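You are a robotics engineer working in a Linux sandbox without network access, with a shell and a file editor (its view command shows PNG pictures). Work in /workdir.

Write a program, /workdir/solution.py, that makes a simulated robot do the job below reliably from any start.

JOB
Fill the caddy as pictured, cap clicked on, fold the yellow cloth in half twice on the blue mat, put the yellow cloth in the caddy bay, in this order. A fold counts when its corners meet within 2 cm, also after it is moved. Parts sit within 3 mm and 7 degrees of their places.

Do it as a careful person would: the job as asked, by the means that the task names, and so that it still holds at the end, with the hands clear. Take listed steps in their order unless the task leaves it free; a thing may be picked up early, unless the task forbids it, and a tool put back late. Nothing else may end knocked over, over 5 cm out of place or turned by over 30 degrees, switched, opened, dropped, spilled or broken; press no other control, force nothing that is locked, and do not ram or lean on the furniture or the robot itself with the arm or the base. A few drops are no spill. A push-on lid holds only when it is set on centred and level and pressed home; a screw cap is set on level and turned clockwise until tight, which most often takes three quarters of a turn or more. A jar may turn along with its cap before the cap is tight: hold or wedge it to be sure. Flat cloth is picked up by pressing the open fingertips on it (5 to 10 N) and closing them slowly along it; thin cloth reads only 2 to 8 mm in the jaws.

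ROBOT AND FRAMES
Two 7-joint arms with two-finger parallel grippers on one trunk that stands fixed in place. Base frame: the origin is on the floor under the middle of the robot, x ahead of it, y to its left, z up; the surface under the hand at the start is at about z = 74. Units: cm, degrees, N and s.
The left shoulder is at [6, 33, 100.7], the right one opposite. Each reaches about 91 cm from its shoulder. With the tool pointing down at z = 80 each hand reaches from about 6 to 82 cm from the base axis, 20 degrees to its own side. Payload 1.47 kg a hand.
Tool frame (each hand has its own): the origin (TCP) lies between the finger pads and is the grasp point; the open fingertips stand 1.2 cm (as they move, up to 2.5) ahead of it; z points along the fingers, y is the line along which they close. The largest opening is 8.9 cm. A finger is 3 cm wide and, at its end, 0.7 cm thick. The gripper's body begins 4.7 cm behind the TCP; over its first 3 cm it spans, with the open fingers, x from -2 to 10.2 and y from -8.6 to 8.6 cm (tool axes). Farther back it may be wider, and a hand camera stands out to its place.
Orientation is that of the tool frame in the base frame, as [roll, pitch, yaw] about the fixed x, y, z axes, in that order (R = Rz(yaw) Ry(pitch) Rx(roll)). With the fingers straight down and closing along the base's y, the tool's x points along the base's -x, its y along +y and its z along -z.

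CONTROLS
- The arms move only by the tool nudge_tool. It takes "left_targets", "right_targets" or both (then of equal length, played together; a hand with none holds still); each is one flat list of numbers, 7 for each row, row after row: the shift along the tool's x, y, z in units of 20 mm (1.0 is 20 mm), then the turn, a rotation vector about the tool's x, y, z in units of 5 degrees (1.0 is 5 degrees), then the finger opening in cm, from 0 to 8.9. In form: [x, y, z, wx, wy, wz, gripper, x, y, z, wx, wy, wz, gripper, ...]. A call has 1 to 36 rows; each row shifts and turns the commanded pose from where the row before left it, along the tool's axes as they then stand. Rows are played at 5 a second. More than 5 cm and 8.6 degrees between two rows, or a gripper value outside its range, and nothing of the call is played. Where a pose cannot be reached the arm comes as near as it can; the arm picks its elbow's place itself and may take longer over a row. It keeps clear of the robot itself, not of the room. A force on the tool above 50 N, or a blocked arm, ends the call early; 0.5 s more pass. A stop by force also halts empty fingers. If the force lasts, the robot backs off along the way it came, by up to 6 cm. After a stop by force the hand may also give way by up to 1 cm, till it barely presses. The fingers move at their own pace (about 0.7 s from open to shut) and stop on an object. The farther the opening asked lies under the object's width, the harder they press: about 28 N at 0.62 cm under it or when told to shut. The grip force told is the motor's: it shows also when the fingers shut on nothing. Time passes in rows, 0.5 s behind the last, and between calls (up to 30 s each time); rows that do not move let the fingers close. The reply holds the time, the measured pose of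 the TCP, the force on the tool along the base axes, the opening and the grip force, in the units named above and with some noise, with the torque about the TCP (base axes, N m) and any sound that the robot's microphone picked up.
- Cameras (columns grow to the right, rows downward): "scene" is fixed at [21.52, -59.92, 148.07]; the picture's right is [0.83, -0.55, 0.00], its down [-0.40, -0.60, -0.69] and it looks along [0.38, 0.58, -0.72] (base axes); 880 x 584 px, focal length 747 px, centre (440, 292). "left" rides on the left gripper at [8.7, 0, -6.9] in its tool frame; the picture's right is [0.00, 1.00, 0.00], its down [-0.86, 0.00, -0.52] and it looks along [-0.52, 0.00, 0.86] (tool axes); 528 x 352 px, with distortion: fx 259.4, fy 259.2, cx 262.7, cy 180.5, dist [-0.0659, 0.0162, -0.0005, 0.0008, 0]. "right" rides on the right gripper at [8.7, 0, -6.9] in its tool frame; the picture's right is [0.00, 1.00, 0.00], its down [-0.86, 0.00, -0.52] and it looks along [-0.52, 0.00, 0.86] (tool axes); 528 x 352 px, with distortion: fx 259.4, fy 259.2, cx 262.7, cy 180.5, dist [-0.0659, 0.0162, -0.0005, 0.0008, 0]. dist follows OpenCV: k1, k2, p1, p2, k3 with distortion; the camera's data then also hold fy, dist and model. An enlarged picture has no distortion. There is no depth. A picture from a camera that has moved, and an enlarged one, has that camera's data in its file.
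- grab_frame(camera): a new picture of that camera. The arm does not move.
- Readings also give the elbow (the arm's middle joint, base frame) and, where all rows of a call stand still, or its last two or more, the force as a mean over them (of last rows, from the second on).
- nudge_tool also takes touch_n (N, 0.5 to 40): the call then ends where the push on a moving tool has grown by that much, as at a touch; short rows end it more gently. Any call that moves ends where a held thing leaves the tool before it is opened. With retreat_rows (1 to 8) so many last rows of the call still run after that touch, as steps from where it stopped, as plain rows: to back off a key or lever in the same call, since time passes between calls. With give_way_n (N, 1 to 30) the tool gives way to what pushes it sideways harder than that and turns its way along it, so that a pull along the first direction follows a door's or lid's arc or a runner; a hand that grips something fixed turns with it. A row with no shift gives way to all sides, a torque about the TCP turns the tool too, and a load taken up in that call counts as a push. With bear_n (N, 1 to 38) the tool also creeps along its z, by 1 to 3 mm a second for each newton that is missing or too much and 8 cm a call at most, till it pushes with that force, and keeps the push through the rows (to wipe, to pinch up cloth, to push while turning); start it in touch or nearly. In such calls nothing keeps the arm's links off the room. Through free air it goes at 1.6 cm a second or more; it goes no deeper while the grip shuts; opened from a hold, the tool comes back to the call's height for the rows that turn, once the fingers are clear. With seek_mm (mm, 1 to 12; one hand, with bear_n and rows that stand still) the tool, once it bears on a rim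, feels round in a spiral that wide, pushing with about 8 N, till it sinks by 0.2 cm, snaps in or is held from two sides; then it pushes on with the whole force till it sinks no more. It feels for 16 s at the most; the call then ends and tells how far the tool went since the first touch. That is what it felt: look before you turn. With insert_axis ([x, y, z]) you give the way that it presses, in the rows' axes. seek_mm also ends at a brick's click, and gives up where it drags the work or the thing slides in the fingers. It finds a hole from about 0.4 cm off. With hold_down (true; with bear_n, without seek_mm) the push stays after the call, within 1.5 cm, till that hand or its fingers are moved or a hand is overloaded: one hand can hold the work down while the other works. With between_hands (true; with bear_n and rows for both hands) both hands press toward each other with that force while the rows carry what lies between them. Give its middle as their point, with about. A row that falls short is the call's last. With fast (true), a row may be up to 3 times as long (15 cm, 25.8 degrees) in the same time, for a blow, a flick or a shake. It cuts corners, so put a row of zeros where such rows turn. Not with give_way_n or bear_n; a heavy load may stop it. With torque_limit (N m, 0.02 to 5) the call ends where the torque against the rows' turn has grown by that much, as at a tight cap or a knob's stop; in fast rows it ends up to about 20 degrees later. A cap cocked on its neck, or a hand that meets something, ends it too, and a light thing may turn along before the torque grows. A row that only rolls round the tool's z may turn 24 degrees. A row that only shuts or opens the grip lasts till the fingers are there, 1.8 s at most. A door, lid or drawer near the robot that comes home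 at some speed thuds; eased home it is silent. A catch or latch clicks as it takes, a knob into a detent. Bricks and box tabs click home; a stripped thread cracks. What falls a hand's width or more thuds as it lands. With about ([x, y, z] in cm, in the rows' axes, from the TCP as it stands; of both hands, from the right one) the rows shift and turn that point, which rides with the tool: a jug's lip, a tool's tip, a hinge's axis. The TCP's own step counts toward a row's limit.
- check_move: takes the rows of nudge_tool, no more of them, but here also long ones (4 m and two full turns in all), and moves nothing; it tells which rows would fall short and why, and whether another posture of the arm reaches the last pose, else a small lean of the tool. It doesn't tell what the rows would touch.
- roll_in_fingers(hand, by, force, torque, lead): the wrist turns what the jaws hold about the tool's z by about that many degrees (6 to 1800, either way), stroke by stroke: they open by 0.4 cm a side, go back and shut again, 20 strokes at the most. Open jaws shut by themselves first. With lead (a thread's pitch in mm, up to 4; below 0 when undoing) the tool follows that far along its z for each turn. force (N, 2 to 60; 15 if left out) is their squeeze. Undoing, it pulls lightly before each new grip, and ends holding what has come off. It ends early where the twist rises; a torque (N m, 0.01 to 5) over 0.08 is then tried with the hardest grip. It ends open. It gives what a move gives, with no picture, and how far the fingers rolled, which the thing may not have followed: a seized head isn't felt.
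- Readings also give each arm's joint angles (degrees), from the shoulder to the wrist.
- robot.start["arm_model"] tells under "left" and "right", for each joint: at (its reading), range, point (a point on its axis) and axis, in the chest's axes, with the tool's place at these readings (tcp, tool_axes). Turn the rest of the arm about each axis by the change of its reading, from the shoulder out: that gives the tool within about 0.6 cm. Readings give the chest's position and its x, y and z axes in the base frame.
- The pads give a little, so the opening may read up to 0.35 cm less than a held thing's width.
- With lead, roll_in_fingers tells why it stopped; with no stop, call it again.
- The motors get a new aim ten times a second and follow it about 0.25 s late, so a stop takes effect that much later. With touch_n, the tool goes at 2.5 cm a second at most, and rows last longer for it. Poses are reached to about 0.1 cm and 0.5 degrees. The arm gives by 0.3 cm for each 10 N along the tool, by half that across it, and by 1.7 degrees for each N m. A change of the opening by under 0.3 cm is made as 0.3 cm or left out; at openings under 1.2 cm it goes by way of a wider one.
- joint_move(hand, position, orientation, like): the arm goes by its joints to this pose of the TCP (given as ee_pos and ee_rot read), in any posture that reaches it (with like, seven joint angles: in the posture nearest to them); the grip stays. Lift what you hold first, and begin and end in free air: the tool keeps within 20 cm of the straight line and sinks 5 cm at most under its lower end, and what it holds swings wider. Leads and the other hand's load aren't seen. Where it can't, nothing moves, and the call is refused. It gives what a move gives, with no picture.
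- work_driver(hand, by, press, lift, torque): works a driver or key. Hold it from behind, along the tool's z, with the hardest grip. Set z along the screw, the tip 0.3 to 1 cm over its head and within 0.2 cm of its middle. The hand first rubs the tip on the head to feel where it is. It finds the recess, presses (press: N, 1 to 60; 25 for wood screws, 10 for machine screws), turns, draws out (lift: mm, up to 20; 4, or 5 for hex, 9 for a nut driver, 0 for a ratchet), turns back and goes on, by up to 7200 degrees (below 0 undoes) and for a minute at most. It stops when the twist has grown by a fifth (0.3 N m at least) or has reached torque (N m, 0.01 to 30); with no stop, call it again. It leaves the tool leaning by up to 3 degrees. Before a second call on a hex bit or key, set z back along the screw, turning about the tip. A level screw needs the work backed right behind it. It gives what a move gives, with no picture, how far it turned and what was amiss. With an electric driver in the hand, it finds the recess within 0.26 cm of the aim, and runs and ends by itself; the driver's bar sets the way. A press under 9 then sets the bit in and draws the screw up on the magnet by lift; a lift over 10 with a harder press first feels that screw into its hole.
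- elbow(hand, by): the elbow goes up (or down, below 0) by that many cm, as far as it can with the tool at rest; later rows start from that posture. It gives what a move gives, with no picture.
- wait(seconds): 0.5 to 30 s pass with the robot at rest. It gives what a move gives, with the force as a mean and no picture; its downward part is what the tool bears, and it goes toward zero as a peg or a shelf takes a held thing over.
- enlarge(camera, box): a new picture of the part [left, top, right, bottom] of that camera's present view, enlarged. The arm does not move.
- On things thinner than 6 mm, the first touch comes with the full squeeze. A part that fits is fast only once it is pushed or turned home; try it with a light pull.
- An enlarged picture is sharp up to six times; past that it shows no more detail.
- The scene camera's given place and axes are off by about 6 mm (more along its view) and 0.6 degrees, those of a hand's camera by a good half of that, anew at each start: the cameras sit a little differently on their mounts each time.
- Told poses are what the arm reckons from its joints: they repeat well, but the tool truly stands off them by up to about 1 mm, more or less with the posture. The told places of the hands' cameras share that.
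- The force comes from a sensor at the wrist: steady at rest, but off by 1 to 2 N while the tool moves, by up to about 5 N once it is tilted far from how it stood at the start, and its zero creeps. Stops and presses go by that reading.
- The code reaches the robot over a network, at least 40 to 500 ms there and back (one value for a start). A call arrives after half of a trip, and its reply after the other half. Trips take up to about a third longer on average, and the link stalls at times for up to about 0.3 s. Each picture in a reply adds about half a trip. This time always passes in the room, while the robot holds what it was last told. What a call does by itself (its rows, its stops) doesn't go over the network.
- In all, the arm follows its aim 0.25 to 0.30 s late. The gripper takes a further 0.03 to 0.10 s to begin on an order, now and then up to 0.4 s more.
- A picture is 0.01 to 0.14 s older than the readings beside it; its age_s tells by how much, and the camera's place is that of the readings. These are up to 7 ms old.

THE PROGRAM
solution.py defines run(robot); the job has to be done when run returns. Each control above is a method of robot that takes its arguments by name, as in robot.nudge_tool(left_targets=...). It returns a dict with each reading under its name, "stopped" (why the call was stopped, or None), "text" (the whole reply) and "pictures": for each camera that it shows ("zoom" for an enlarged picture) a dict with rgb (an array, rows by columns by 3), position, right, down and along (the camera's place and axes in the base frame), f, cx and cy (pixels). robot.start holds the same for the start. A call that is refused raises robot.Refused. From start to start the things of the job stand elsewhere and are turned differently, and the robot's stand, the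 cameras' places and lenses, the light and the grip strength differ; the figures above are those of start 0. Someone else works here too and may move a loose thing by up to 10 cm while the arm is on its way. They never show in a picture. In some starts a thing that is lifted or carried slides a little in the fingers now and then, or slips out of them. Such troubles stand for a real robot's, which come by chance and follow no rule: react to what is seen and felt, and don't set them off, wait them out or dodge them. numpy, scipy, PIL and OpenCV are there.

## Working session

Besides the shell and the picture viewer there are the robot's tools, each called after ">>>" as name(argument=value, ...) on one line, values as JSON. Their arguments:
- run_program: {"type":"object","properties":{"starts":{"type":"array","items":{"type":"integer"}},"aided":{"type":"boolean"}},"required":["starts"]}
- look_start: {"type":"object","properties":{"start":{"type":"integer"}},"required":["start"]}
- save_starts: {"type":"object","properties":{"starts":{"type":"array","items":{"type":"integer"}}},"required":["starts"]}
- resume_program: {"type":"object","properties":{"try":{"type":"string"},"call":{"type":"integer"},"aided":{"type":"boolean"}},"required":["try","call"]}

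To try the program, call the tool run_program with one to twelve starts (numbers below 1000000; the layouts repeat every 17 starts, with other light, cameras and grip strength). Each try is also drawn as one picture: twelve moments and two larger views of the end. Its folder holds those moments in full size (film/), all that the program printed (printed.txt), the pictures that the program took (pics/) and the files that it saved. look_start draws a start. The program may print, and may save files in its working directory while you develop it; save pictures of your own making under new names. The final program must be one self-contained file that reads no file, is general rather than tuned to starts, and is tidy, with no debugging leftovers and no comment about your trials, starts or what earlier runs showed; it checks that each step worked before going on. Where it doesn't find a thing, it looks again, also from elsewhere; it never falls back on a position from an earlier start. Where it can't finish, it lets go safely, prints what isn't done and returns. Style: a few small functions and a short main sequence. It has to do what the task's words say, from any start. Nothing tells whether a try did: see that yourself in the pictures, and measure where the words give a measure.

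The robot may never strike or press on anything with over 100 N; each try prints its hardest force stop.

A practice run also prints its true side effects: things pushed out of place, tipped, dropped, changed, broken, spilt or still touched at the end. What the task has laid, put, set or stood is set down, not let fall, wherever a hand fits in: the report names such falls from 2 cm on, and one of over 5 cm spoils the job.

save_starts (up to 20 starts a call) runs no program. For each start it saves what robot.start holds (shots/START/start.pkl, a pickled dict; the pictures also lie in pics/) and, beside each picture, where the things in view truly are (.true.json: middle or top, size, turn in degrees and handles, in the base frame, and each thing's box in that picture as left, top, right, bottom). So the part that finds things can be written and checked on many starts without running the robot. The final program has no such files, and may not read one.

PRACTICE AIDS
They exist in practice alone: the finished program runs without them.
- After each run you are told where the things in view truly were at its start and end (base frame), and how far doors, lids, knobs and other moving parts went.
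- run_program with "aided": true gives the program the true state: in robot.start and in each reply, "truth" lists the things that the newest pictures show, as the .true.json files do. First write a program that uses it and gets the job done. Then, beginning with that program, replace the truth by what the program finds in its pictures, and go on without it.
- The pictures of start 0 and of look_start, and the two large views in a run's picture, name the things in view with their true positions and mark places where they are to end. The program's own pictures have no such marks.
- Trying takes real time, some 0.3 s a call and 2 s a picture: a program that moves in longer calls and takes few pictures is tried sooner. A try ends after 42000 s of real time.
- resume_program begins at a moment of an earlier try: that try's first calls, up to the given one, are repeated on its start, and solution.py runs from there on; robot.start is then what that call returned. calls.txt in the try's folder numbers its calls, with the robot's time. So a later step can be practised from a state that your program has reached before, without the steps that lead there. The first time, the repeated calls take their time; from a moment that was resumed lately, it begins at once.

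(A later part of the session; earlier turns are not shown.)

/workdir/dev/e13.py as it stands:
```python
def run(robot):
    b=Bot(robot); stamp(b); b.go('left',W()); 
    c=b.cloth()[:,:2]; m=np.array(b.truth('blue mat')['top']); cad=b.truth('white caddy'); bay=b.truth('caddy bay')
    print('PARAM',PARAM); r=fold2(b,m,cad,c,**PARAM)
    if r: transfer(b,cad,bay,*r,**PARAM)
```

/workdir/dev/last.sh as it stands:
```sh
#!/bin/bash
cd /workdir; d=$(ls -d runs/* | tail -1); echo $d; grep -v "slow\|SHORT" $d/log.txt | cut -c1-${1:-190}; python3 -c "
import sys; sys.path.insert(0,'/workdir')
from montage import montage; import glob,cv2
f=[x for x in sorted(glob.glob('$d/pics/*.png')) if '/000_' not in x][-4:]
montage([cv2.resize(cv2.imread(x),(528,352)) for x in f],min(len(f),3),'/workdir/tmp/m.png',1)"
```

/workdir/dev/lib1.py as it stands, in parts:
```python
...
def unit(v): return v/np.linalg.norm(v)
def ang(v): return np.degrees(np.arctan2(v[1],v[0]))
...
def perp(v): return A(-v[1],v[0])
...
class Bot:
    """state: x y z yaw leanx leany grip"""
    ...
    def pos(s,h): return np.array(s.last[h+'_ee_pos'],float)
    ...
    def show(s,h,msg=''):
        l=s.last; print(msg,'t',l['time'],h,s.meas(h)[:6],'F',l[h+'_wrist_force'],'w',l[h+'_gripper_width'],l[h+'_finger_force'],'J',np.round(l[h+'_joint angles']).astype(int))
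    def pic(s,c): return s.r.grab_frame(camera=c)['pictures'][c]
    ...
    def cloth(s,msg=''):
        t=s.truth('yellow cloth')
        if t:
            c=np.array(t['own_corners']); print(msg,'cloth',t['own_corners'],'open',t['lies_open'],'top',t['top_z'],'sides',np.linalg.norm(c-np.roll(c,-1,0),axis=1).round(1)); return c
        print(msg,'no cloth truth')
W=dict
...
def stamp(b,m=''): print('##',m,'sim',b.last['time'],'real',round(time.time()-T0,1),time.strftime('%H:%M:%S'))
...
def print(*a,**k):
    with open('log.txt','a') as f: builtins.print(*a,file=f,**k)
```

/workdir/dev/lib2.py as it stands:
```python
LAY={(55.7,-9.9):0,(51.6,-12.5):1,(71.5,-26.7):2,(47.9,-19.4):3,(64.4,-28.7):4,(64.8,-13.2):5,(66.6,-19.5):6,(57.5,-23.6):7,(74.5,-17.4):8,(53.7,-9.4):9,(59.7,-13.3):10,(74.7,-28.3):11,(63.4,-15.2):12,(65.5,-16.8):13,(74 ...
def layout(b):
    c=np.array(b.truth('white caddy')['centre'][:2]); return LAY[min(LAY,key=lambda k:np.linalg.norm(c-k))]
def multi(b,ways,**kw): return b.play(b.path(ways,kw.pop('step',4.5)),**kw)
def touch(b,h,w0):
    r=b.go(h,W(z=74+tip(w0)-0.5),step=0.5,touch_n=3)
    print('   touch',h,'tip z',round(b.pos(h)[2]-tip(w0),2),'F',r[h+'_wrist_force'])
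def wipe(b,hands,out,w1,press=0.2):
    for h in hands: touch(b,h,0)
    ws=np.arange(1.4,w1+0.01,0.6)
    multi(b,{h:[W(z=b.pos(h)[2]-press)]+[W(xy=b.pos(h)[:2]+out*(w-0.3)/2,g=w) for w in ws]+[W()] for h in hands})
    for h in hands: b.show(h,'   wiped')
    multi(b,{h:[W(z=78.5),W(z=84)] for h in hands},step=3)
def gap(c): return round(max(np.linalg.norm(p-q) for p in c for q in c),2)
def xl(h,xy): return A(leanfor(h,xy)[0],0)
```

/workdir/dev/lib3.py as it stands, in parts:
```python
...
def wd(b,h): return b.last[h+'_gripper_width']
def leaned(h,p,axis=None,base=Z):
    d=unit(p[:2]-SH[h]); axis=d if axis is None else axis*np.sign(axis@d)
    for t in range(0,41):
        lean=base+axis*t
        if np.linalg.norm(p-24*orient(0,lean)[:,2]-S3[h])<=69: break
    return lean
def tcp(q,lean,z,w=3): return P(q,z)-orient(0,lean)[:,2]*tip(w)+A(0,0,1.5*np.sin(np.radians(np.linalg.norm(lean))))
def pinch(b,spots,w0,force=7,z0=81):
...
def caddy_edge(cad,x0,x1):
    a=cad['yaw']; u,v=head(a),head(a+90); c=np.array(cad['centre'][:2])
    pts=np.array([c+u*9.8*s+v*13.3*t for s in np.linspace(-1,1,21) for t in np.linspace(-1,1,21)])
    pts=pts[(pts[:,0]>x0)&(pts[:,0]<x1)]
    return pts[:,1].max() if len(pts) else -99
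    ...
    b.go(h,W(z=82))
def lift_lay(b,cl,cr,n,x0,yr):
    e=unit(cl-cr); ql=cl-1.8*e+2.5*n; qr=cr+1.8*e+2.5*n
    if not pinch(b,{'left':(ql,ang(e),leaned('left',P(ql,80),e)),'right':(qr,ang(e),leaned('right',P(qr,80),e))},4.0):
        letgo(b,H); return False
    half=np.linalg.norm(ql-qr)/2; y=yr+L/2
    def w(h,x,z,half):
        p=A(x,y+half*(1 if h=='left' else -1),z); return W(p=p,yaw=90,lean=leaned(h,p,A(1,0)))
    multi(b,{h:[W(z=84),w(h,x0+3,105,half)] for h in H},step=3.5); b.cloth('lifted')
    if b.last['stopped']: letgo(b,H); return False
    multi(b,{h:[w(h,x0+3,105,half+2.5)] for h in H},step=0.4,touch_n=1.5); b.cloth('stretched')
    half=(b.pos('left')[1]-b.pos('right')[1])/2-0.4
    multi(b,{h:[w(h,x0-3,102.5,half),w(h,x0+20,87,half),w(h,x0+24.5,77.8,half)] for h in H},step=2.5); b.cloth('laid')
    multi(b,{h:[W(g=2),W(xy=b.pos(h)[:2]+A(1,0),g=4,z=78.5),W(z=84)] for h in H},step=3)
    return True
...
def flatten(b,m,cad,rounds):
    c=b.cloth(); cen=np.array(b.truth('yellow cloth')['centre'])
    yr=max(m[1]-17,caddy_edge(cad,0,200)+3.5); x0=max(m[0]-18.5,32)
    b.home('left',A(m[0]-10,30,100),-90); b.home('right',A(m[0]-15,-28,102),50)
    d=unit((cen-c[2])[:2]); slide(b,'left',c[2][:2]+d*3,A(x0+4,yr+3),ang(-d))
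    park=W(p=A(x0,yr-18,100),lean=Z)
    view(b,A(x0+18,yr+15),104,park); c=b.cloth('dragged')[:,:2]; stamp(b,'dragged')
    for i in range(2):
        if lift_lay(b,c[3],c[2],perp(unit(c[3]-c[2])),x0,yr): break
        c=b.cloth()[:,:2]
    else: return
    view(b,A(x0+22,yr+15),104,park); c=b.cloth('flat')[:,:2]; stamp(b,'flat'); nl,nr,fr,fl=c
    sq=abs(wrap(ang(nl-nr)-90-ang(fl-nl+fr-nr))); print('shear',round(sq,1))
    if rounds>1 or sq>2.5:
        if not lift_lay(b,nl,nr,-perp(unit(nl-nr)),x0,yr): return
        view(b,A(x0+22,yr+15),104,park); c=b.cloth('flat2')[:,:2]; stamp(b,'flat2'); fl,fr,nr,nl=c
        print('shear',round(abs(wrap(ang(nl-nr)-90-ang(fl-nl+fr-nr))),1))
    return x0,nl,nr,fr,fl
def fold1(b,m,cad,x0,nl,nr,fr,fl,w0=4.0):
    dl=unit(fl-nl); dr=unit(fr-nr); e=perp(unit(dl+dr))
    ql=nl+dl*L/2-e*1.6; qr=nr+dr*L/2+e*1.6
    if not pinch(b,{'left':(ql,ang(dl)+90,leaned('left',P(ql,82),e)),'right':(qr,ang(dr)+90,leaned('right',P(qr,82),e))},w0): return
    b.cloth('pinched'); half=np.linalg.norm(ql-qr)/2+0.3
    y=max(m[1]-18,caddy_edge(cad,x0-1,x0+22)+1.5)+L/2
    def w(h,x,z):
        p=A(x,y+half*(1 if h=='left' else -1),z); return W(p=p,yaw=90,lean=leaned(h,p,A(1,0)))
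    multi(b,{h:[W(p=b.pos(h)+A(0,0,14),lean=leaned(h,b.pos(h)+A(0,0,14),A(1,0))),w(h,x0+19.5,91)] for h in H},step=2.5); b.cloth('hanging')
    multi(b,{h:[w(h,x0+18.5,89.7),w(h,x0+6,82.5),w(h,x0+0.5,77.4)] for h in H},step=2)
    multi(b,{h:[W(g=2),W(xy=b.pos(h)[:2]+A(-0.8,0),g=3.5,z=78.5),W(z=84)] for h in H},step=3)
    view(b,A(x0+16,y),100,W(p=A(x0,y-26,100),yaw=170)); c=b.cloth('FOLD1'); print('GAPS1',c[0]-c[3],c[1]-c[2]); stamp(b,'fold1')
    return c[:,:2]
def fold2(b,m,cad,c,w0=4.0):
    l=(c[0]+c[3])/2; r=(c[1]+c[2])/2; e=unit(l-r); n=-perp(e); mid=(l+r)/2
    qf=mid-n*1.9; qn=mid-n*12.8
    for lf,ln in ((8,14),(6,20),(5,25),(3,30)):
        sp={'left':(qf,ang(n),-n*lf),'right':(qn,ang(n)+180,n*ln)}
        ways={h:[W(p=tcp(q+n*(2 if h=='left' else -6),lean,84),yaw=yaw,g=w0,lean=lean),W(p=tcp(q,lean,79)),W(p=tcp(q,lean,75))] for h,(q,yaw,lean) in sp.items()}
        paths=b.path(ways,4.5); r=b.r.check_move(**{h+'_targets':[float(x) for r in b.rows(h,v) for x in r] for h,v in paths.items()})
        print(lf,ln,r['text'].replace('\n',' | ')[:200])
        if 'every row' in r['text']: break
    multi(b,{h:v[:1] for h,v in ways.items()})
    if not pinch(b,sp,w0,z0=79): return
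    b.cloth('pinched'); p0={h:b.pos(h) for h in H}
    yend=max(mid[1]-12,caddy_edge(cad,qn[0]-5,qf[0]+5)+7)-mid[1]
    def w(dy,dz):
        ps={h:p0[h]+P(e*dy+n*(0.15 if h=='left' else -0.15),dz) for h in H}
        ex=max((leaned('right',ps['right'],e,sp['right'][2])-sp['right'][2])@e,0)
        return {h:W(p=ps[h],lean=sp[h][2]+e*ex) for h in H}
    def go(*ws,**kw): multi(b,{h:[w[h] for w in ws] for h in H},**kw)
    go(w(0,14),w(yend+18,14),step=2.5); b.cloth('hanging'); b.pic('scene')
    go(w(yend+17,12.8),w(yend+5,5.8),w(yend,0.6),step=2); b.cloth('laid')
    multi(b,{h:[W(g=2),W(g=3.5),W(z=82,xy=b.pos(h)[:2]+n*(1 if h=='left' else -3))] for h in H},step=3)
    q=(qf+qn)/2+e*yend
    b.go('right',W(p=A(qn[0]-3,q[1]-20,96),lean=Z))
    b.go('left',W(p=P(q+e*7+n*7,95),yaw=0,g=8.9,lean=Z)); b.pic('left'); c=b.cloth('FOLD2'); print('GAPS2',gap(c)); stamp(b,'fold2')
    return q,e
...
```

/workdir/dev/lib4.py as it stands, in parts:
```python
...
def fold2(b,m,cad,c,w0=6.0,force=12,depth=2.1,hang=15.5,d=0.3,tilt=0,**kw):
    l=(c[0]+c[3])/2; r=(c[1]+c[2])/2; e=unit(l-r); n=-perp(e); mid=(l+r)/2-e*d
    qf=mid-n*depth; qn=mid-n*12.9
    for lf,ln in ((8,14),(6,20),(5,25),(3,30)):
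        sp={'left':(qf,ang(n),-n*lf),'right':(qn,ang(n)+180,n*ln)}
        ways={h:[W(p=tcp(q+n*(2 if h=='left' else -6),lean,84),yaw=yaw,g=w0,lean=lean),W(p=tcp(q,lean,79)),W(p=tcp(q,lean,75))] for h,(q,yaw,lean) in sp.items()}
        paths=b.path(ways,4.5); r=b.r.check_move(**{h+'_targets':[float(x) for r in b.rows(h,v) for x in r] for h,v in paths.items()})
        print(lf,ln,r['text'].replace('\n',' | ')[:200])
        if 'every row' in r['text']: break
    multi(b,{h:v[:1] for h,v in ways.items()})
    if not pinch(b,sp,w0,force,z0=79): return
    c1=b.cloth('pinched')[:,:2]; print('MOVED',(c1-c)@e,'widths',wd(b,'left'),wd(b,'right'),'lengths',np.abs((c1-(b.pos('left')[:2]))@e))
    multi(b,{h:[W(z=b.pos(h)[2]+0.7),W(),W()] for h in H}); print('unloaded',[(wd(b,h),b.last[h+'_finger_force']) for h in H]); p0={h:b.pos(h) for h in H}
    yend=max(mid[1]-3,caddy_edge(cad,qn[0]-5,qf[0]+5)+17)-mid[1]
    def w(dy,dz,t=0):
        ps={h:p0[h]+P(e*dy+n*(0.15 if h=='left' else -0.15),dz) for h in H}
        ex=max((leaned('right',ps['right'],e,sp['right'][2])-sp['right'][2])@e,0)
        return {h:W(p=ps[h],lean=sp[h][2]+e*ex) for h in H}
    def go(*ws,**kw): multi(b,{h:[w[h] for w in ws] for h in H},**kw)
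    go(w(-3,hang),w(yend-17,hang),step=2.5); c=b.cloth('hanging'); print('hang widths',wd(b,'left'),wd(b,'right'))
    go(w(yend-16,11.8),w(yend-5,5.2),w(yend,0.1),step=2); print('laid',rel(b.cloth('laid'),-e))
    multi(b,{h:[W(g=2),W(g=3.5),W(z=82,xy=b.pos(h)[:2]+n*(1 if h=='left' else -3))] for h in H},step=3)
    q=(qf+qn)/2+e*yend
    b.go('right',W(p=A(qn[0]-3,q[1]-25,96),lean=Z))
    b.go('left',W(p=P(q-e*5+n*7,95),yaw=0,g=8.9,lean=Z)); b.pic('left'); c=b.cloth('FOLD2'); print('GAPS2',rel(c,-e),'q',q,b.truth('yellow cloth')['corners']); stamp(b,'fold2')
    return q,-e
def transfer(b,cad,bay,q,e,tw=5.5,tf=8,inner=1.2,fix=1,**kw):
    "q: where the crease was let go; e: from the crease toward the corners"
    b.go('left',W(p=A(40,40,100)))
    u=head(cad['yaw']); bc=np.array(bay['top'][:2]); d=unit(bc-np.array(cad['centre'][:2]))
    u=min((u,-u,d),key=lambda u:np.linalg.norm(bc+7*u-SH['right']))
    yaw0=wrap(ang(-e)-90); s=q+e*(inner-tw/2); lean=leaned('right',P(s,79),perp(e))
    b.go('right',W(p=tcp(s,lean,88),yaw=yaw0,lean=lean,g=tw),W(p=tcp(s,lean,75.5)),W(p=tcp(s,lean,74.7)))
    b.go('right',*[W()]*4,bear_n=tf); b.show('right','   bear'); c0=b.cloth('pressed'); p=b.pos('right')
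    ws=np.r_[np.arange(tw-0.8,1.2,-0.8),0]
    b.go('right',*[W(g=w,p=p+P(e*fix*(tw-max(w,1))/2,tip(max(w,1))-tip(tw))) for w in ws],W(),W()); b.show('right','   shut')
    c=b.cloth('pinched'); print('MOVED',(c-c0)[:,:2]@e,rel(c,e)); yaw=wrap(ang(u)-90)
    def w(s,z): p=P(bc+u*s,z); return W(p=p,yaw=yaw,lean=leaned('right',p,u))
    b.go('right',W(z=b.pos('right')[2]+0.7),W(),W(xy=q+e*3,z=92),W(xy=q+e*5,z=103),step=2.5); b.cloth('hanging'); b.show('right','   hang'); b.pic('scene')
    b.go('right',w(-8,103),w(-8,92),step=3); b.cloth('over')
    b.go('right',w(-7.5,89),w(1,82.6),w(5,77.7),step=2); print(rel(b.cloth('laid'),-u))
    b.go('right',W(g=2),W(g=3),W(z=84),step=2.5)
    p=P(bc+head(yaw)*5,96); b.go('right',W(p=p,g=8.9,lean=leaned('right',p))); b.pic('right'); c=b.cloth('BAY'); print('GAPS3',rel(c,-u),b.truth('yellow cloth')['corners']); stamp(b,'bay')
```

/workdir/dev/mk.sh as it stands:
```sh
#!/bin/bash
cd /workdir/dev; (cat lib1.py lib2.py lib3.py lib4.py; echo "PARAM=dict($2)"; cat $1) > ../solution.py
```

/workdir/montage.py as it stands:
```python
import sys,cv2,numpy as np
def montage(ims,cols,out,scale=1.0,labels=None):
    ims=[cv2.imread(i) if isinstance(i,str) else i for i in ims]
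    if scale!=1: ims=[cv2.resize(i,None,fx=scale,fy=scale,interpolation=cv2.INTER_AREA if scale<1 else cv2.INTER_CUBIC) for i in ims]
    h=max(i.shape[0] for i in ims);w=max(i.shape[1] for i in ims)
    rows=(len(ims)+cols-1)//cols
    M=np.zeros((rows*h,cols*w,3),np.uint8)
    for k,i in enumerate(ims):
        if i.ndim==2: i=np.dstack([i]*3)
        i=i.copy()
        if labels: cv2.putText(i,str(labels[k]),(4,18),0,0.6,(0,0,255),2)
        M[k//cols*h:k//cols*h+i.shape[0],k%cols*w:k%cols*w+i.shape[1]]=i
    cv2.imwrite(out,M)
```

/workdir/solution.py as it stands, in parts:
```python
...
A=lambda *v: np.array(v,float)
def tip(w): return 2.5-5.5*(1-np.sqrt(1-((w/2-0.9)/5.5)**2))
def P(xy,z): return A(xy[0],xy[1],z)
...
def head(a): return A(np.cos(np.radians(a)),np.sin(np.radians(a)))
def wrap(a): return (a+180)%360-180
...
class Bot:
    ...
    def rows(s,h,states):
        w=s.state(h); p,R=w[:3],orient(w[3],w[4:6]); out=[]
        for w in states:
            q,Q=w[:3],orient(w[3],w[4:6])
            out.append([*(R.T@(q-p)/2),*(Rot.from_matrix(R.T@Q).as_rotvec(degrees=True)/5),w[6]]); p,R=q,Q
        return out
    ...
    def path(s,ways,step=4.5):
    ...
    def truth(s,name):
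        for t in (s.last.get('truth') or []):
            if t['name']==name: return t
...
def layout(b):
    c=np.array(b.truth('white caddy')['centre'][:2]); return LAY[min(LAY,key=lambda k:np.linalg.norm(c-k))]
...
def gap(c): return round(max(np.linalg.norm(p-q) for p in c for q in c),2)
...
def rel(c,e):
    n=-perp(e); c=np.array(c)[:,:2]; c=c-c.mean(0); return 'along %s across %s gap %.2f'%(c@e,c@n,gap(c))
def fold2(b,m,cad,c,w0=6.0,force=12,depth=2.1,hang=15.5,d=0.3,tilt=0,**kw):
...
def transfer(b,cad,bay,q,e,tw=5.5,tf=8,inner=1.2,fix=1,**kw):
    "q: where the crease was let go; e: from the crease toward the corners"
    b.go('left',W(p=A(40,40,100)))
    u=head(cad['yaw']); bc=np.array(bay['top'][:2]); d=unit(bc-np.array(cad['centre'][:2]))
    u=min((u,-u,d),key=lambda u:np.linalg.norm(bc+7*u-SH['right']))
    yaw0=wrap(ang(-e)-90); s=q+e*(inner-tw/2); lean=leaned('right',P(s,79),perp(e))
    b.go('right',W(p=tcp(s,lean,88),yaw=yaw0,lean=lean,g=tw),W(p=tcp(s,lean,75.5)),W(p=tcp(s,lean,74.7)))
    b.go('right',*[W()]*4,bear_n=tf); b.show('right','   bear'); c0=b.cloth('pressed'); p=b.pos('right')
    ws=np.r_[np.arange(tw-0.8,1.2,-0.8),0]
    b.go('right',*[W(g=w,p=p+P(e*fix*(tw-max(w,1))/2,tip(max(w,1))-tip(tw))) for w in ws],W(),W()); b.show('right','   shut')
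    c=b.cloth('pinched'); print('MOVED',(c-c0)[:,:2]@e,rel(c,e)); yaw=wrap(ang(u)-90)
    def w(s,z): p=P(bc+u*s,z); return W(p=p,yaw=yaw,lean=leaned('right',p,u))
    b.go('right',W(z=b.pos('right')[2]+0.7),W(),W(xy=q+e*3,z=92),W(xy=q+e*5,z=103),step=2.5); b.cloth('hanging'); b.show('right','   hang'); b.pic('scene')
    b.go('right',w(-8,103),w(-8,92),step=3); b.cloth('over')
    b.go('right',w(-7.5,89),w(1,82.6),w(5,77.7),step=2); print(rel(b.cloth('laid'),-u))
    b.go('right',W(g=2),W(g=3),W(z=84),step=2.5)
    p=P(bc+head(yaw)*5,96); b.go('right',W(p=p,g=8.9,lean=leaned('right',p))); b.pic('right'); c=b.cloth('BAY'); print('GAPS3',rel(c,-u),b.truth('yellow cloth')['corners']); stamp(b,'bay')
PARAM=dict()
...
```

View /workdir/tmp/m.png

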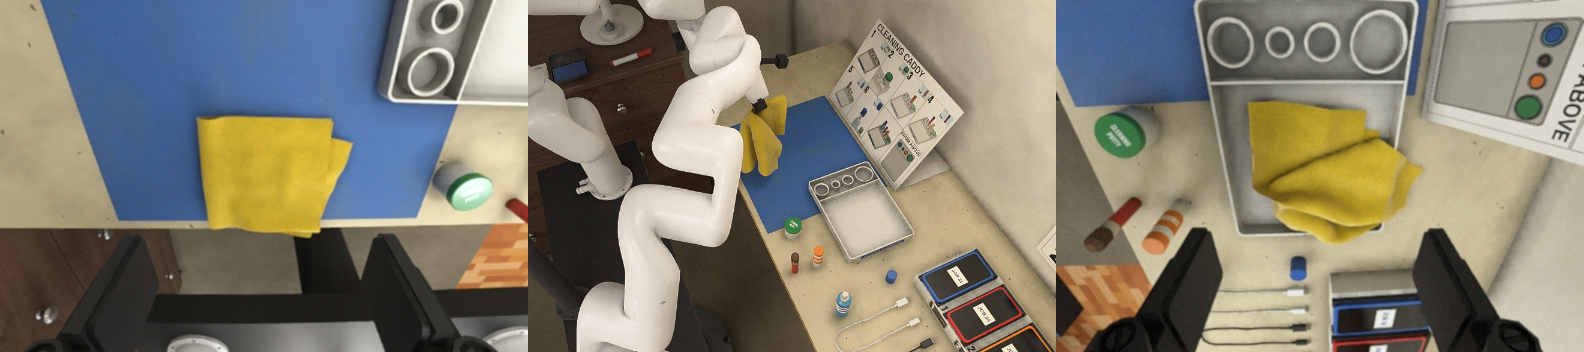

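```bash
cd /workdir/dev; cat > e14.py <<'EOF'
def zoom(b): b.r.enlarge(camera='left',box=[174,190,354,310])
def test(b,c,w0=6.0,force=12,depth=2.1,d=0.3,lf=8,ln=14,wr=None):
    l=(c[0]+c[3])/2; r=(c[1]+c[2])/2; e=unit(l-r); n=-perp(e); mid=(l+r)/2-e*d
    qf=mid-n*depth; qn=mid-n*12.9
    sp={'left':(qf,ang(n),-n*lf),'right':(qn,ang(n)+180,n*ln)}
    multi(b,{h:[W(p=tcp(q+n*(2 if h=='left' else -6),lean,84),yaw=yaw,g=w0,lean=lean)] for h,(q,yaw,lean) in sp.items()})
    if not pinch(b,sp,w0,force,z0=79): return
    c1=b.cloth('pinched')[:,:2]; print('MOVED',(c1-c)@e,'widths',wd(b,'left'),wd(b,'right')); zoom(b)
    multi(b,{h:[W(z=b.pos(h)[2]+1.5)] for h in H}); print('unloaded',[(wd(b,h),b.last[h+'_finger_force']) for h in H]); zoom(b)
    multi(b,{h:[W(z=b.pos(h)[2]+6)] for h in H},step=2.5); c1=b.cloth('up')[:,:2]; print('MOVED',(c1-c)@e,[(wd(b,h),b.last[h+'_finger_force']) for h in H]); zoom(b)
def run(robot):
    b=Bot(robot); stamp(b); b.go('left',W()); print('PARAM',PARAM); test(b,b.cloth()[:,:2],**PARAM)
EOF
./mk.sh e14.py ""
```

```text
(no output)
```

>>> resume_program(try="014_start16", call=36, aided=true)

```text
start 16: the program ran to its end; ended at 116 s after 10 calls; force stops 0; side effects: cc cloth is still touched; picture: runs/020_start16/film.png
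truly, at the start (base frame, cm): white caddy middle [67.2, -6.1, 75.4], turned -1.0 degrees; screen spray middle [49.5, -29.3, 79.3], turned -112.0 degrees; dust brush middle [43.5, -14.9, 78.4], turned -113.0 degrees; swab tube middle [49.6, -15.7, 78.0], turned 63.0 degrees; cleaning putty pot middle [47.7, -4.4, 76.1], turned -67.0 degrees; spray cap middle [64.8, -27.1, 75.4], turned 135.0 degrees; yellow cloth middle [61.5, 50.0, 75.7], its own corners [[63.6, 56.7, 74.1], [58.1, 50.5, 74.1], [56.8, 38.8, 74.3], [72.3, 53.2, 74.1]], 26% lying open; blue mat top [60.2, 18.5, 74.1], turned -90.0 degrees; caddy bay top [67.1, -9.6, 74.5], turned -1.0 degrees; white charging lead middle [52.6, -36.5, 74.2]; caddy leaflet middle [89.8, 16.5, 87.3], turned -90.0 degrees; wide white plug middle [64.0, -33.8, 74.4], turned -90.0 degrees; slim white plug middle [64.0, -39.2, 74.4], turned -90.0 degrees; black charging lead middle [52.6, -47.5, 74.2]
truly, at the end (base frame, cm): white caddy middle [67.2, -6.1, 75.4], turned -1.0 degrees; screen spray middle [49.5, -29.3, 79.3], turned -112.0 degrees; dust brush middle [43.5, -14.9, 78.4], turned -113.0 degrees; swab tube middle [49.6, -15.7, 78.0], turned 63.0 degrees; cleaning putty pot middle [47.7, -4.4, 76.1], turned -67.0 degrees; spray cap middle [64.8, -27.1, 75.4], turned 135.0 degrees; yellow cloth middle [48.4, 23.2, 77.2], its own corners [[54.6, 33.1, 74.7], [55.4, 14.5, 74.3], [55.1, 13.8, 74.2], [54.5, 32.7, 74.2]], 31% lying open; blue mat top [60.2, 18.5, 74.1], turned -90.0 degrees; caddy bay top [67.1, -9.6, 74.5], turned -1.0 degrees; caddy leaflet middle [89.8, 16.5, 87.3], turned -90.0 degrees
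```

```bash
/workdir/dev/last.sh
```

```text
runs/020_start16
##  sim 101.5 real 5.1 14:42:34
PARAM {}
 cloth [[55.4, 38.5, 74.8], [56.5, 9.3, 74.3], [56.1, 8.8, 74.2], [55.1, 38.0, 74.2]] open 0.52 top 75.3 sides [29.2  0.6 29.2  0.8]
   bear 2.0s t 109.6 left [54.15 23.22 76.63  1.91 -7.79 -0.36] F [-2.8, 1.1, 12.8] w 6.07 3.7 J [ 12  27  -1 116   3  45  10]
   bear 2.0s t 109.6 right [ 42.55  23.21  76.63 182.12  14.08   0.72] F [-2.1, -1.9, 11.8] w 6.07 3.0 J [ 41  52  26  81 -43  50 -97]
   shut 2.7s t 112.3 left [54.44 23.26 77.01  2.02 -6.88 -0.64] F [0.0, 2.2, 18.8] w 1.2 23.7 J [ 12  26  -1 116   4  44  10]
   shut 2.7s t 112.3 right [ 42.77  23.43  77.05 182.12  14.56   1.42] F [0.6, 1.6, 14.3] w 0.44 23.4 J [ 41  52  26  81 -43  50 -97]
pinched cloth [[55.9, 36.1, 74.7], [56.2, 11.7, 74.3], [55.8, 11.1, 74.2], [55.8, 35.7, 74.2]] open 0.43 top 77.1 sides [24.4  0.7 24.6  0.6]
MOVED [-2.42  2.41  2.31 -2.32] widths 1.2 0.44
unloaded [(1.15, 23.0), (0.44, 24.5)]
up cloth [[54.6, 33.1, 74.7], [55.4, 14.5, 74.3], [55.1, 13.8, 74.2], [54.5, 32.7, 74.2]] open 0.31 top 83.7 sides [18.6  0.8 18.9  0.6]
MOVED [-5.37  5.24  5.03 -5.28] [(1.15, 23.5), (0.44, 23.8)]
```

View /workdir/tmp/m.png

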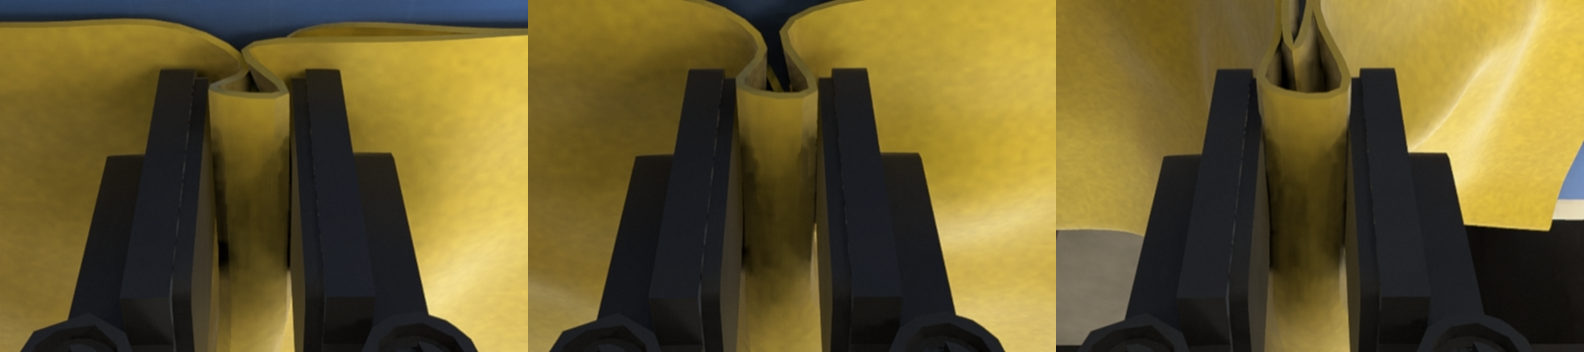

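```bash
cd /workdir/dev; python3 - <<'EOF'
s=open('lib4.py').read()
s=s.replace("n=-perp(e); mid=(l+r)/2-e*d\n","n=-perp(e); mid=(l+r)/2; mid=mid+e*(((c[0]+c[1])/2-mid)@e-d)\n")
s=s.replace("p0={h:b.pos(h) for h in H}\n","p0={h:b.pos(h) for h in H}; zoom(b,'left')\n")
s=s.replace("b.show('right','   hang'); b.pic('scene')","b.show('right','   hang'); zoom(b,'right')")
s="def zoom(b,h): b.r.enlarge(camera=h,box=[129,140,399,320])\n"+s
open('lib4.py','w').write(s)
EOF
sed -i 's/min(len(f),3)/2 if len(f)==4 else min(len(f),3)/' last.sh; ./mk.sh e13.py "w0=5.5,force=10,d=0.1"
```

```text
(no output)
```

>>> resume_program(try="014_start16", call=36, aided=true)

```text
start 16: the program ran to its end; ended at 156 s after 25 calls; force stops 0; side effects: none; picture: runs/021_start16/film.png
truly, at the start (base frame, cm): white caddy middle [67.2, -6.1, 75.4], turned -1.0 degrees; screen spray middle [49.5, -29.3, 79.3], turned -112.0 degrees; dust brush middle [43.5, -14.9, 78.4], turned -113.0 degrees; swab tube middle [49.6, -15.7, 78.0], turned 63.0 degrees; cleaning putty pot middle [47.7, -4.4, 76.1], turned -67.0 degrees; spray cap middle [64.8, -27.1, 75.4], turned 135.0 degrees; yellow cloth middle [61.5, 50.0, 75.7], its own corners [[63.6, 56.7, 74.1], [58.1, 50.5, 74.1], [56.8, 38.8, 74.3], [72.3, 53.2, 74.1]], 26% lying open; blue mat top [60.2, 18.5, 74.1], turned -90.0 degrees; caddy bay top [67.1, -9.6, 74.5], turned -1.0 degrees; white charging lead middle [52.6, -36.5, 74.2]; caddy leaflet middle [89.8, 16.5, 87.3], turned -90.0 degrees; wide white plug middle [64.0, -33.8, 74.4], turned -90.0 degrees; slim white plug middle [64.0, -39.2, 74.4], turned -90.0 degrees; black charging lead middle [52.6, -47.5, 74.2]
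truly, at the end (base frame, cm): white caddy middle [67.2, -6.1, 75.4], turned -1.0 degrees; screen spray middle [49.5, -29.3, 79.3], turned -112.0 degrees; dust brush middle [43.5, -14.9, 78.4], turned -113.0 degrees; swab tube middle [49.6, -15.7, 78.0], turned 63.0 degrees; cleaning putty pot middle [47.7, -4.4, 76.1], turned -67.0 degrees; spray cap middle [64.8, -27.1, 75.4], turned 135.0 degrees; yellow cloth middle [68.6, -8.3, 75.4], its own corners [[74.4, -3.0, 74.6], [75.7, -2.6, 75.2], [75.3, -1.1, 74.6], [70.9, -4.7, 75.2]], 25% lying open; blue mat top [60.2, 18.5, 74.1], turned -90.0 degrees; caddy bay top [67.1, -9.6, 74.5], turned -1.0 degrees; caddy leaflet middle [89.8, 16.5, 87.3], turned -90.0 degrees; marker pen middle [24.0, 68.6, 86.9], turned 5.0 degrees; wide white plug middle [64.0, -33.8, 74.4], turned -90.0 degrees; blue cased phone middle [78.2, -35.1, 78.9], turned -90.0 degrees; slim white plug middle [64.0, -39.2, 74.4], turned -90.0 degrees; white charging lead middle [52.6, -36.5, 74.2]
```

```bash
/workdir/dev/last.sh
```

```text
runs/021_start16
##  sim 101.5 real 5.2 14:45:53
 cloth [[55.4, 38.5, 74.8], [56.5, 9.3, 74.3], [56.1, 8.8, 74.2], [55.1, 38.0, 74.2]] open 0.52 top 75.3 sides [29.2  0.6 29.2  0.8]
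PARAM {'w0': 5.5, 'force': 10, 'd': 0.1}
8 14 every row is in reach
   bear 2.2s t 109.1 left [54.2  23.64 76.71  2.39 -7.4  -0.21] F [-1.3, -0.1, 11.2] w 5.47 3.1 J [ 12  26  -2 116   3  45  10]
   bear 2.2s t 109.1 right [ 42.67  23.67  76.9  182.16  13.97   1.02] F [-0.3, -0.4, 9.7] w 4.65 1.8 J [ 41  52  26  79 -43  51 -98]
   shut 2.8s t 111.9 left [54.25 23.75 76.97  2.38 -7.31 -0.01] F [-2.8, 2.2, 16.0] w 0.44 24.1 J [ 12  26  -2 116   3  45  10]
   shut 2.8s t 111.9 right [ 42.71  23.69  77.1  182.28  14.57   1.17] F [0.3, -0.1, 11.5] w 1.08 23.4 J [ 42  52  26  80 -43  50 -97]
pinched cloth [[56.4, 35.9, 74.7], [56.4, 12.0, 74.3], [56.0, 10.8, 74.2], [56.1, 35.7, 74.2]] open 0.44 top 76.8 sides [23.9  1.3 24.9  0.6]
MOVED [-2.63  2.7   2.   -2.33] widths 0.44 1.08 lengths [12.06 11.82 13.   11.88]
unloaded [(0.39, 23.9), (0.76, 23.4)]
hanging cloth [[57.2, 7.7, 78.0], [57.4, 3.8, 79.1], [57.1, 6.9, 76.8], [55.5, 7.1, 76.7]] open 0.07 top 92.2 sides [4.1 3.9 1.6 2.2]
hang widths 0.39 0.64
laid cloth [[56.0, 13.0, 74.2], [57.2, 13.2, 74.2], [56.2, 11.0, 74.2], [54.0, 11.3, 74.4]] open 0.25 top 76.9 sides [1.2 2.4 2.2 2.6]
laid along [-0.87 -1.03  1.14  0.76] across [-0.18 -1.39 -0.31  1.88] gap 3.72
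FOLD2 cloth [[54.8, 11.7, 74.2], [56.0, 11.7, 74.2], [54.8, 9.7, 74.2], [52.6, 10.2, 74.4]] open 0.28 top 76.0 sides [1.2 2.3 2.3 2.7]
GAPS2 along [-0.87 -0.82  1.13  0.55] across [-0.28 -1.48 -0.21  1.97] gap 3.72 q [48.25 24.1 ] [[41.6, 10.2, 74.6], [54.8, 9.7, 74.2], [55.3, 25.7, 75.7], [41.3, 26.3, 74.7]]
## fold2 sim 128.4 real 197.9 14:49:05
   bear t 138.6 right [47.87 25.69 76.92  1.88 14.1   0.27] F [-1.4, -0.1, 5.9] w 5.57 1.3 J [ 53  60   8  62 -23  53  68]
pressed cloth [[54.8, 11.7, 74.2], [56.0, 11.6, 74.2], [54.8, 9.7, 74.2], [52.6, 10.2, 74.4]] open 0.27 top 76.5 sides [1.2 2.2 2.3 2.7]
   shut t 140.9 right [48.07 23.66 77.21  1.84 14.08  0.75] F [-0.1, 2.4, 5.5] w 0.64 4.0 J [ 51  55   8  70 -23  49  68]
pinched cloth [[54.5, 12.0, 74.2], [55.7, 11.8, 74.2], [54.4, 9.9, 74.2], [52.2, 10.5, 74.3]] open 0.25 top 78.1 sides [1.2 2.3 2.3 2.7]
MOVED [-0.31 -0.21 -0.21 -0.31] along [-0.94 -0.7   1.16  0.48] across [-0.33 -1.53 -0.16  2.02] gap 3.73
hanging cloth [[58.1, 19.1, 87.9], [53.1, 15.4, 87.5], [56.2, 17.7, 86.7], [56.5, 18.3, 87.0]] open 0.11 top 101.9 sides [6.2 3.9 0.7 2. ]
   hang t 144.2 right [ 48.52  18.88 102.41   1.9   13.79   0.46] F [0.3, 0.7, -0.5] w 0.23 23.9 J [ 48  35  10  62 -18  76  58]
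over cloth [[72.8, -3.9, 76.1], [78.9, -7.1, 76.2], [77.1, -4.4, 75.0], [75.2, -4.2, 75.4]] open 0.11 top 91.0 sides [6.9 3.5 2.  2.5]
laid cloth [[74.2, -3.3, 74.6], [75.1, -2.8, 75.9], [74.9, -1.2, 74.6], [70.6, -4.8, 75.1]] open 0.24 top 78.2 sides [1.7 2.1 5.6 3.9]
along [ 0.5   1.4   1.17 -3.07] across [ 0.27 -0.25 -1.85  1.83] gap 5.61
BAY cloth [[74.4, -3.0, 74.6], [75.7, -2.6, 75.2], [75.3, -1.1, 74.6], [70.9, -4.7, 75.2]] open 0.25 top 77.2 sides [1.5 1.7 5.7 3.9]
GAPS3 along [ 0.33  1.62  1.19 -3.14] across [ 0.14 -0.28 -1.77  1.91] gap 5.69 [[61.5, -1.9, 75.7], [62.4, -16.0, 74.5], [76.3, -15.8, 74.8], [75.3, -1.1, 74.6]]
## bay sim 155.7 real 345.8 14:51:33
```

View /workdir/tmp/m.png

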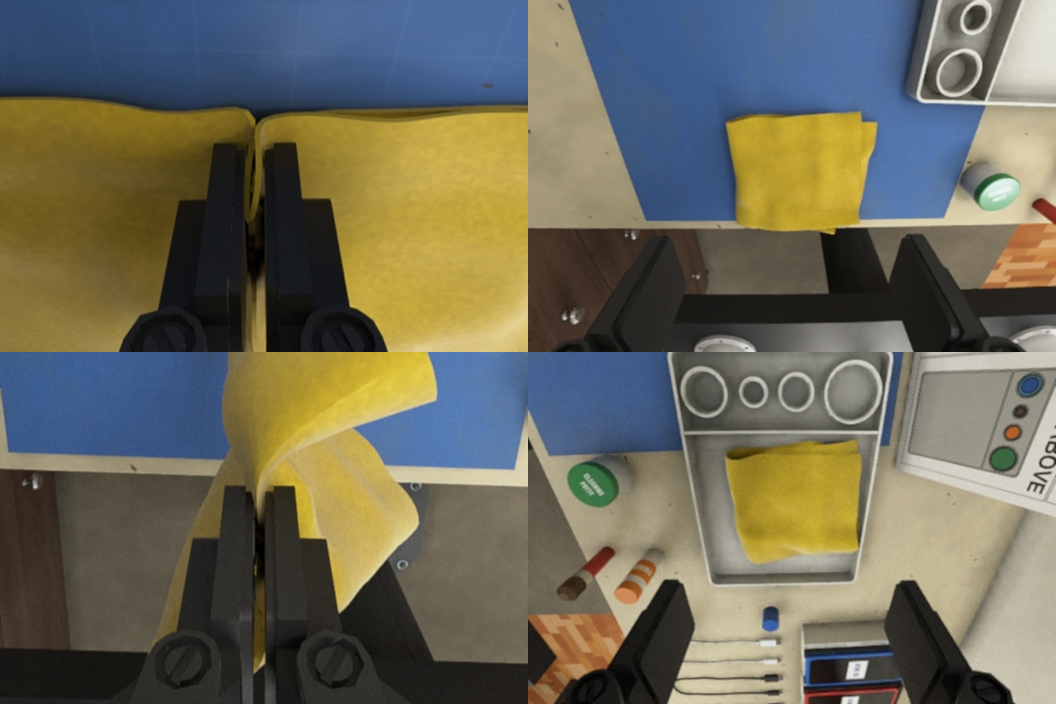

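```bash
cd /workdir/dev; python3 - <<'EOF'
s=open('lib3.py').read()
s=s.replace("def lift_lay(b,cl,cr,n,x0,yr):\n    e=unit(cl-cr); ql=cl-1.8*e+2.5*n; qr=cr+1.8*e+2.5*n","def lift_lay(b,cl,cr,n,x0,yr,ar=1.8):\n    e=unit(cl-cr); ql=cl-1.8*e+2.5*n; qr=cr+ar*e+2.5*n")
s=s.replace("half=np.linalg.norm(ql-qr)/2; y=yr+L/2\n","half=np.linalg.norm(ql-qr)/2; y=yr+L/2+(ar-1.8)/2\n")
s=s.replace("perp(unit(c[3]-c[2])),x0,yr): break","perp(unit(c[3]-c[2])),x0,yr,4.2): break")
s=s.replace("def fold1(b,m,cad,x0,nl,nr,fr,fl,w0=4.0):","def fold1(b,m,cad,x0,nl,nr,fr,fl,w0=4.0,off=0):")
s=s.replace("ql=nl+dl*L/2-e*1.6; qr=nr+dr*L/2+e*1.6","ql=nl+dl*(L/2+off)-e*1.6; qr=nr+dr*(L/2+off)+e*1.6; x0+=2")
s=s.replace("b.cloth('pinched'); half=np.linalg.norm(ql-qr)/2+0.3","print('F1 widths',wd(b,'left'),wd(b,'right')); half=np.linalg.norm(ql-qr)/2+0.3")
s=s[:s.index("def fold2(")]
open('lib3.py','w').write(s)
EOF
cat > lib4.py <<'EOF'
def zoom(b,h): b.r.enlarge(camera=h,box=[129,140,399,320])
def rel(c,e):
    n=-perp(e); c=np.array(c)[:,:2]; c=c-c.mean(0); return 'along %s across %s gap %.2f'%(c@e,c@n,gap(c))
def fold2(b,m,cad,c,w0=5.0,force=7,margin=0.25,hang=15.5,d=0.0,**kw):
    l=(c[0]+c[3])/2; r=(c[1]+c[2])/2; e=unit(l-r); n=-perp(e); low=(c[2]+c[3])/2; p=(low-(c[0]+c[1])/2)@n; mid=low-e*d
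    strip=float(np.clip(p-margin,0.5,1.2)); print('protrusion',round(p,2),'strip',strip)
    qf=mid+n*(1.5-strip); qn=mid-n*(12.9+p/2)
    for lf,ln in ((-1,14),(-1,20),(-1,25),(-1,30)):
        sp={'left':(qf,ang(n),-n*lf),'right':(qn,ang(n)+180,n*ln)}
        ways={h:[W(p=tcp(q+n*(2 if h=='left' else -6),lean,84),yaw=yaw,g=w0,lean=lean),W(p=tcp(q,lean,79)),W(p=tcp(q,lean,75))] for h,(q,yaw,lean) in sp.items()}
        paths=b.path(ways,4.5); r=b.r.check_move(**{h+'_targets':[float(x) for r in b.rows(h,v) for x in r] for h,v in paths.items()})
        print(lf,ln,r['text'].replace('\n',' | ')[:200])
        if 'every row' in r['text']: break
    multi(b,{h:v[:1] for h,v in ways.items()})
    ok=pinch(b,sp,w0,force,z0=79); zoom(b,'left')
    c1=b.cloth('pinched')[:,:2]; print('MOVED',(c1-c)@e,'widths',wd(b,'left'),wd(b,'right'),'lengths',np.abs((c1-(b.pos('left')[:2]))@e))
    if not ok: return
    multi(b,{h:[W(z=b.pos(h)[2]+0.7),W(),W()] for h in H}); p0={h:b.pos(h) for h in H}
    yend=max(mid[1]-3,caddy_edge(cad,qn[0]-5,qf[0]+5)+17)-mid[1]
    def w(dy,dz,t=0):
        ps={h:p0[h]+P(e*dy+n*(0.15 if h=='left' else -0.15),dz) for h in H}
        ex=max((leaned('right',ps['right'],e,sp['right'][2])-sp['right'][2])@e,0)
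        return {h:W(p=ps[h],lean=sp[h][2]+e*ex) for h in H}
    def go(*ws,**kw): multi(b,{h:[w[h] for w in ws] for h in H},**kw)
    go(w(-3,hang),w(yend-17,hang),step=2.5); c=b.cloth('hanging'); print('hang widths',wd(b,'left'),wd(b,'right')); zoom(b,'left')
    go(w(yend-16,11.8),w(yend-5,5.2),w(yend,0.1),step=2); print('LAID2',rel(b.cloth('laid'),-e))
    multi(b,{h:[W(g=2),W(g=3.5),W(z=82),W(z=84,xy=b.pos(h)[:2]+n*(1 if h=='left' else -3))] for h in H},step=3)
    q=mid-n*7.4+e*yend
    b.go('right',W(p=A(qn[0]-3,q[1]-25,96),lean=Z))
    b.go('left',W(p=P(q-e*5+n*7,95),yaw=0,g=8.9,lean=Z)); b.pic('left'); c=b.cloth('FOLD2'); print('GAPS2',rel(c,-e),'q',q,b.truth('yellow cloth')['corners']); stamp(b,'fold2')
    return q,-e
def transfer(b,cad,bay,q,e,tw=5.5,tf=8,inner=1.2,fix=1,side=0,**kw):
    "q: where the crease was let go; e: from the crease toward the corners"
    b.go('left',W(p=A(40,40,100)))
    u=head(cad['yaw']); bc=np.array(bay['top'][:2]); d=unit(bc-np.array(cad['centre'][:2]))
    u=perp(d); yaw=wrap(ang(d)); yaw0=wrap(ang(-e)-90)
    if abs(yaw)>150: u=-u; yaw=wrap(yaw+180)
    s=q+e*(inner-tw/2)+perp(e)*side; lean=leaned('right',P(s,79),perp(e))
    b.go('right',W(p=tcp(s,lean,88),yaw=yaw0,lean=lean,g=tw),W(p=tcp(s,lean,75.5)),W(p=tcp(s,lean,74.7)))
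    b.go('right',*[W()]*4,bear_n=tf); b.show('right','   bear'); c0=b.cloth('pressed'); p=b.pos('right')
    ws=np.r_[np.arange(tw-0.8,1.2,-0.8),0]
    b.go('right',*[W(g=w,p=p+P(e*fix*(tw-max(w,1))/2,tip(max(w,1))-tip(tw))) for w in ws],W(),W()); b.show('right','   shut')
    c=b.cloth('pinched'); print('MOVED',(c-c0)[:,:2]@e,rel(c,e))
    def w(s,z): p=P(bc+u*s+d*side,z); return W(p=p,yaw=yaw,lean=leaned('right',p,u))
    b.go('right',W(z=b.pos('right')[2]+0.7),W(),W(xy=q+e*3,z=92),W(xy=q+e*5,z=103),step=2.5); b.cloth('hanging'); b.show('right','   hang'); zoom(b,'right')
    b.go('right',w(-13,103),w(-13,90.5),step=3); b.cloth('over')
    b.go('right',w(-7,88),w(0,83),w(3.5,79.5),w(5.2,77.7),step=2); print('LAID3',rel(b.cloth('laid'),-u))
    b.go('right',W(g=2),W(g=3),W(z=84),step=2.5)
    p=P(bc+head(yaw)*5,96); b.go('right',W(p=p,g=8.9,lean=leaned('right',p))); b.pic('right'); c=b.cloth('BAY'); print('GAPS3',rel(c,-u),b.truth('yellow cloth')['corners']); stamp(b,'bay')
EOF
cat > e15.py <<'EOF'
VAR={0:(0.65,4),2:(0.65,5.5),3:(0.8,4),8:(0.5,5.5),9:(0.65,4),10:(0.8,5.5),14:(0.65,5.5),16:(0.65,5),5:(0.5,4),12:(0.65,4.5)}
def run(robot):
    b=Bot(robot); stamp(b); k=layout(b); off,w0=VAR[k]; print('VAR',off,w0)
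    m=np.array(b.truth('blue mat')['top']); cad=b.truth('white caddy'); bay=b.truth('caddy bay')
    f=flatten(b,m,cad,2)
    if f is None: return
    c=fold1(b,m,cad,*f,off=off)
    if c is None: return
    r=fold2(b,m,cad,c,w0=w0)
    if r: transfer(b,cad,bay,*r)
EOF
./mk.sh e15.py ""; python3 -c "import ast;ast.parse(open('/workdir/solution.py').read())"
```

```text
(no output)
```

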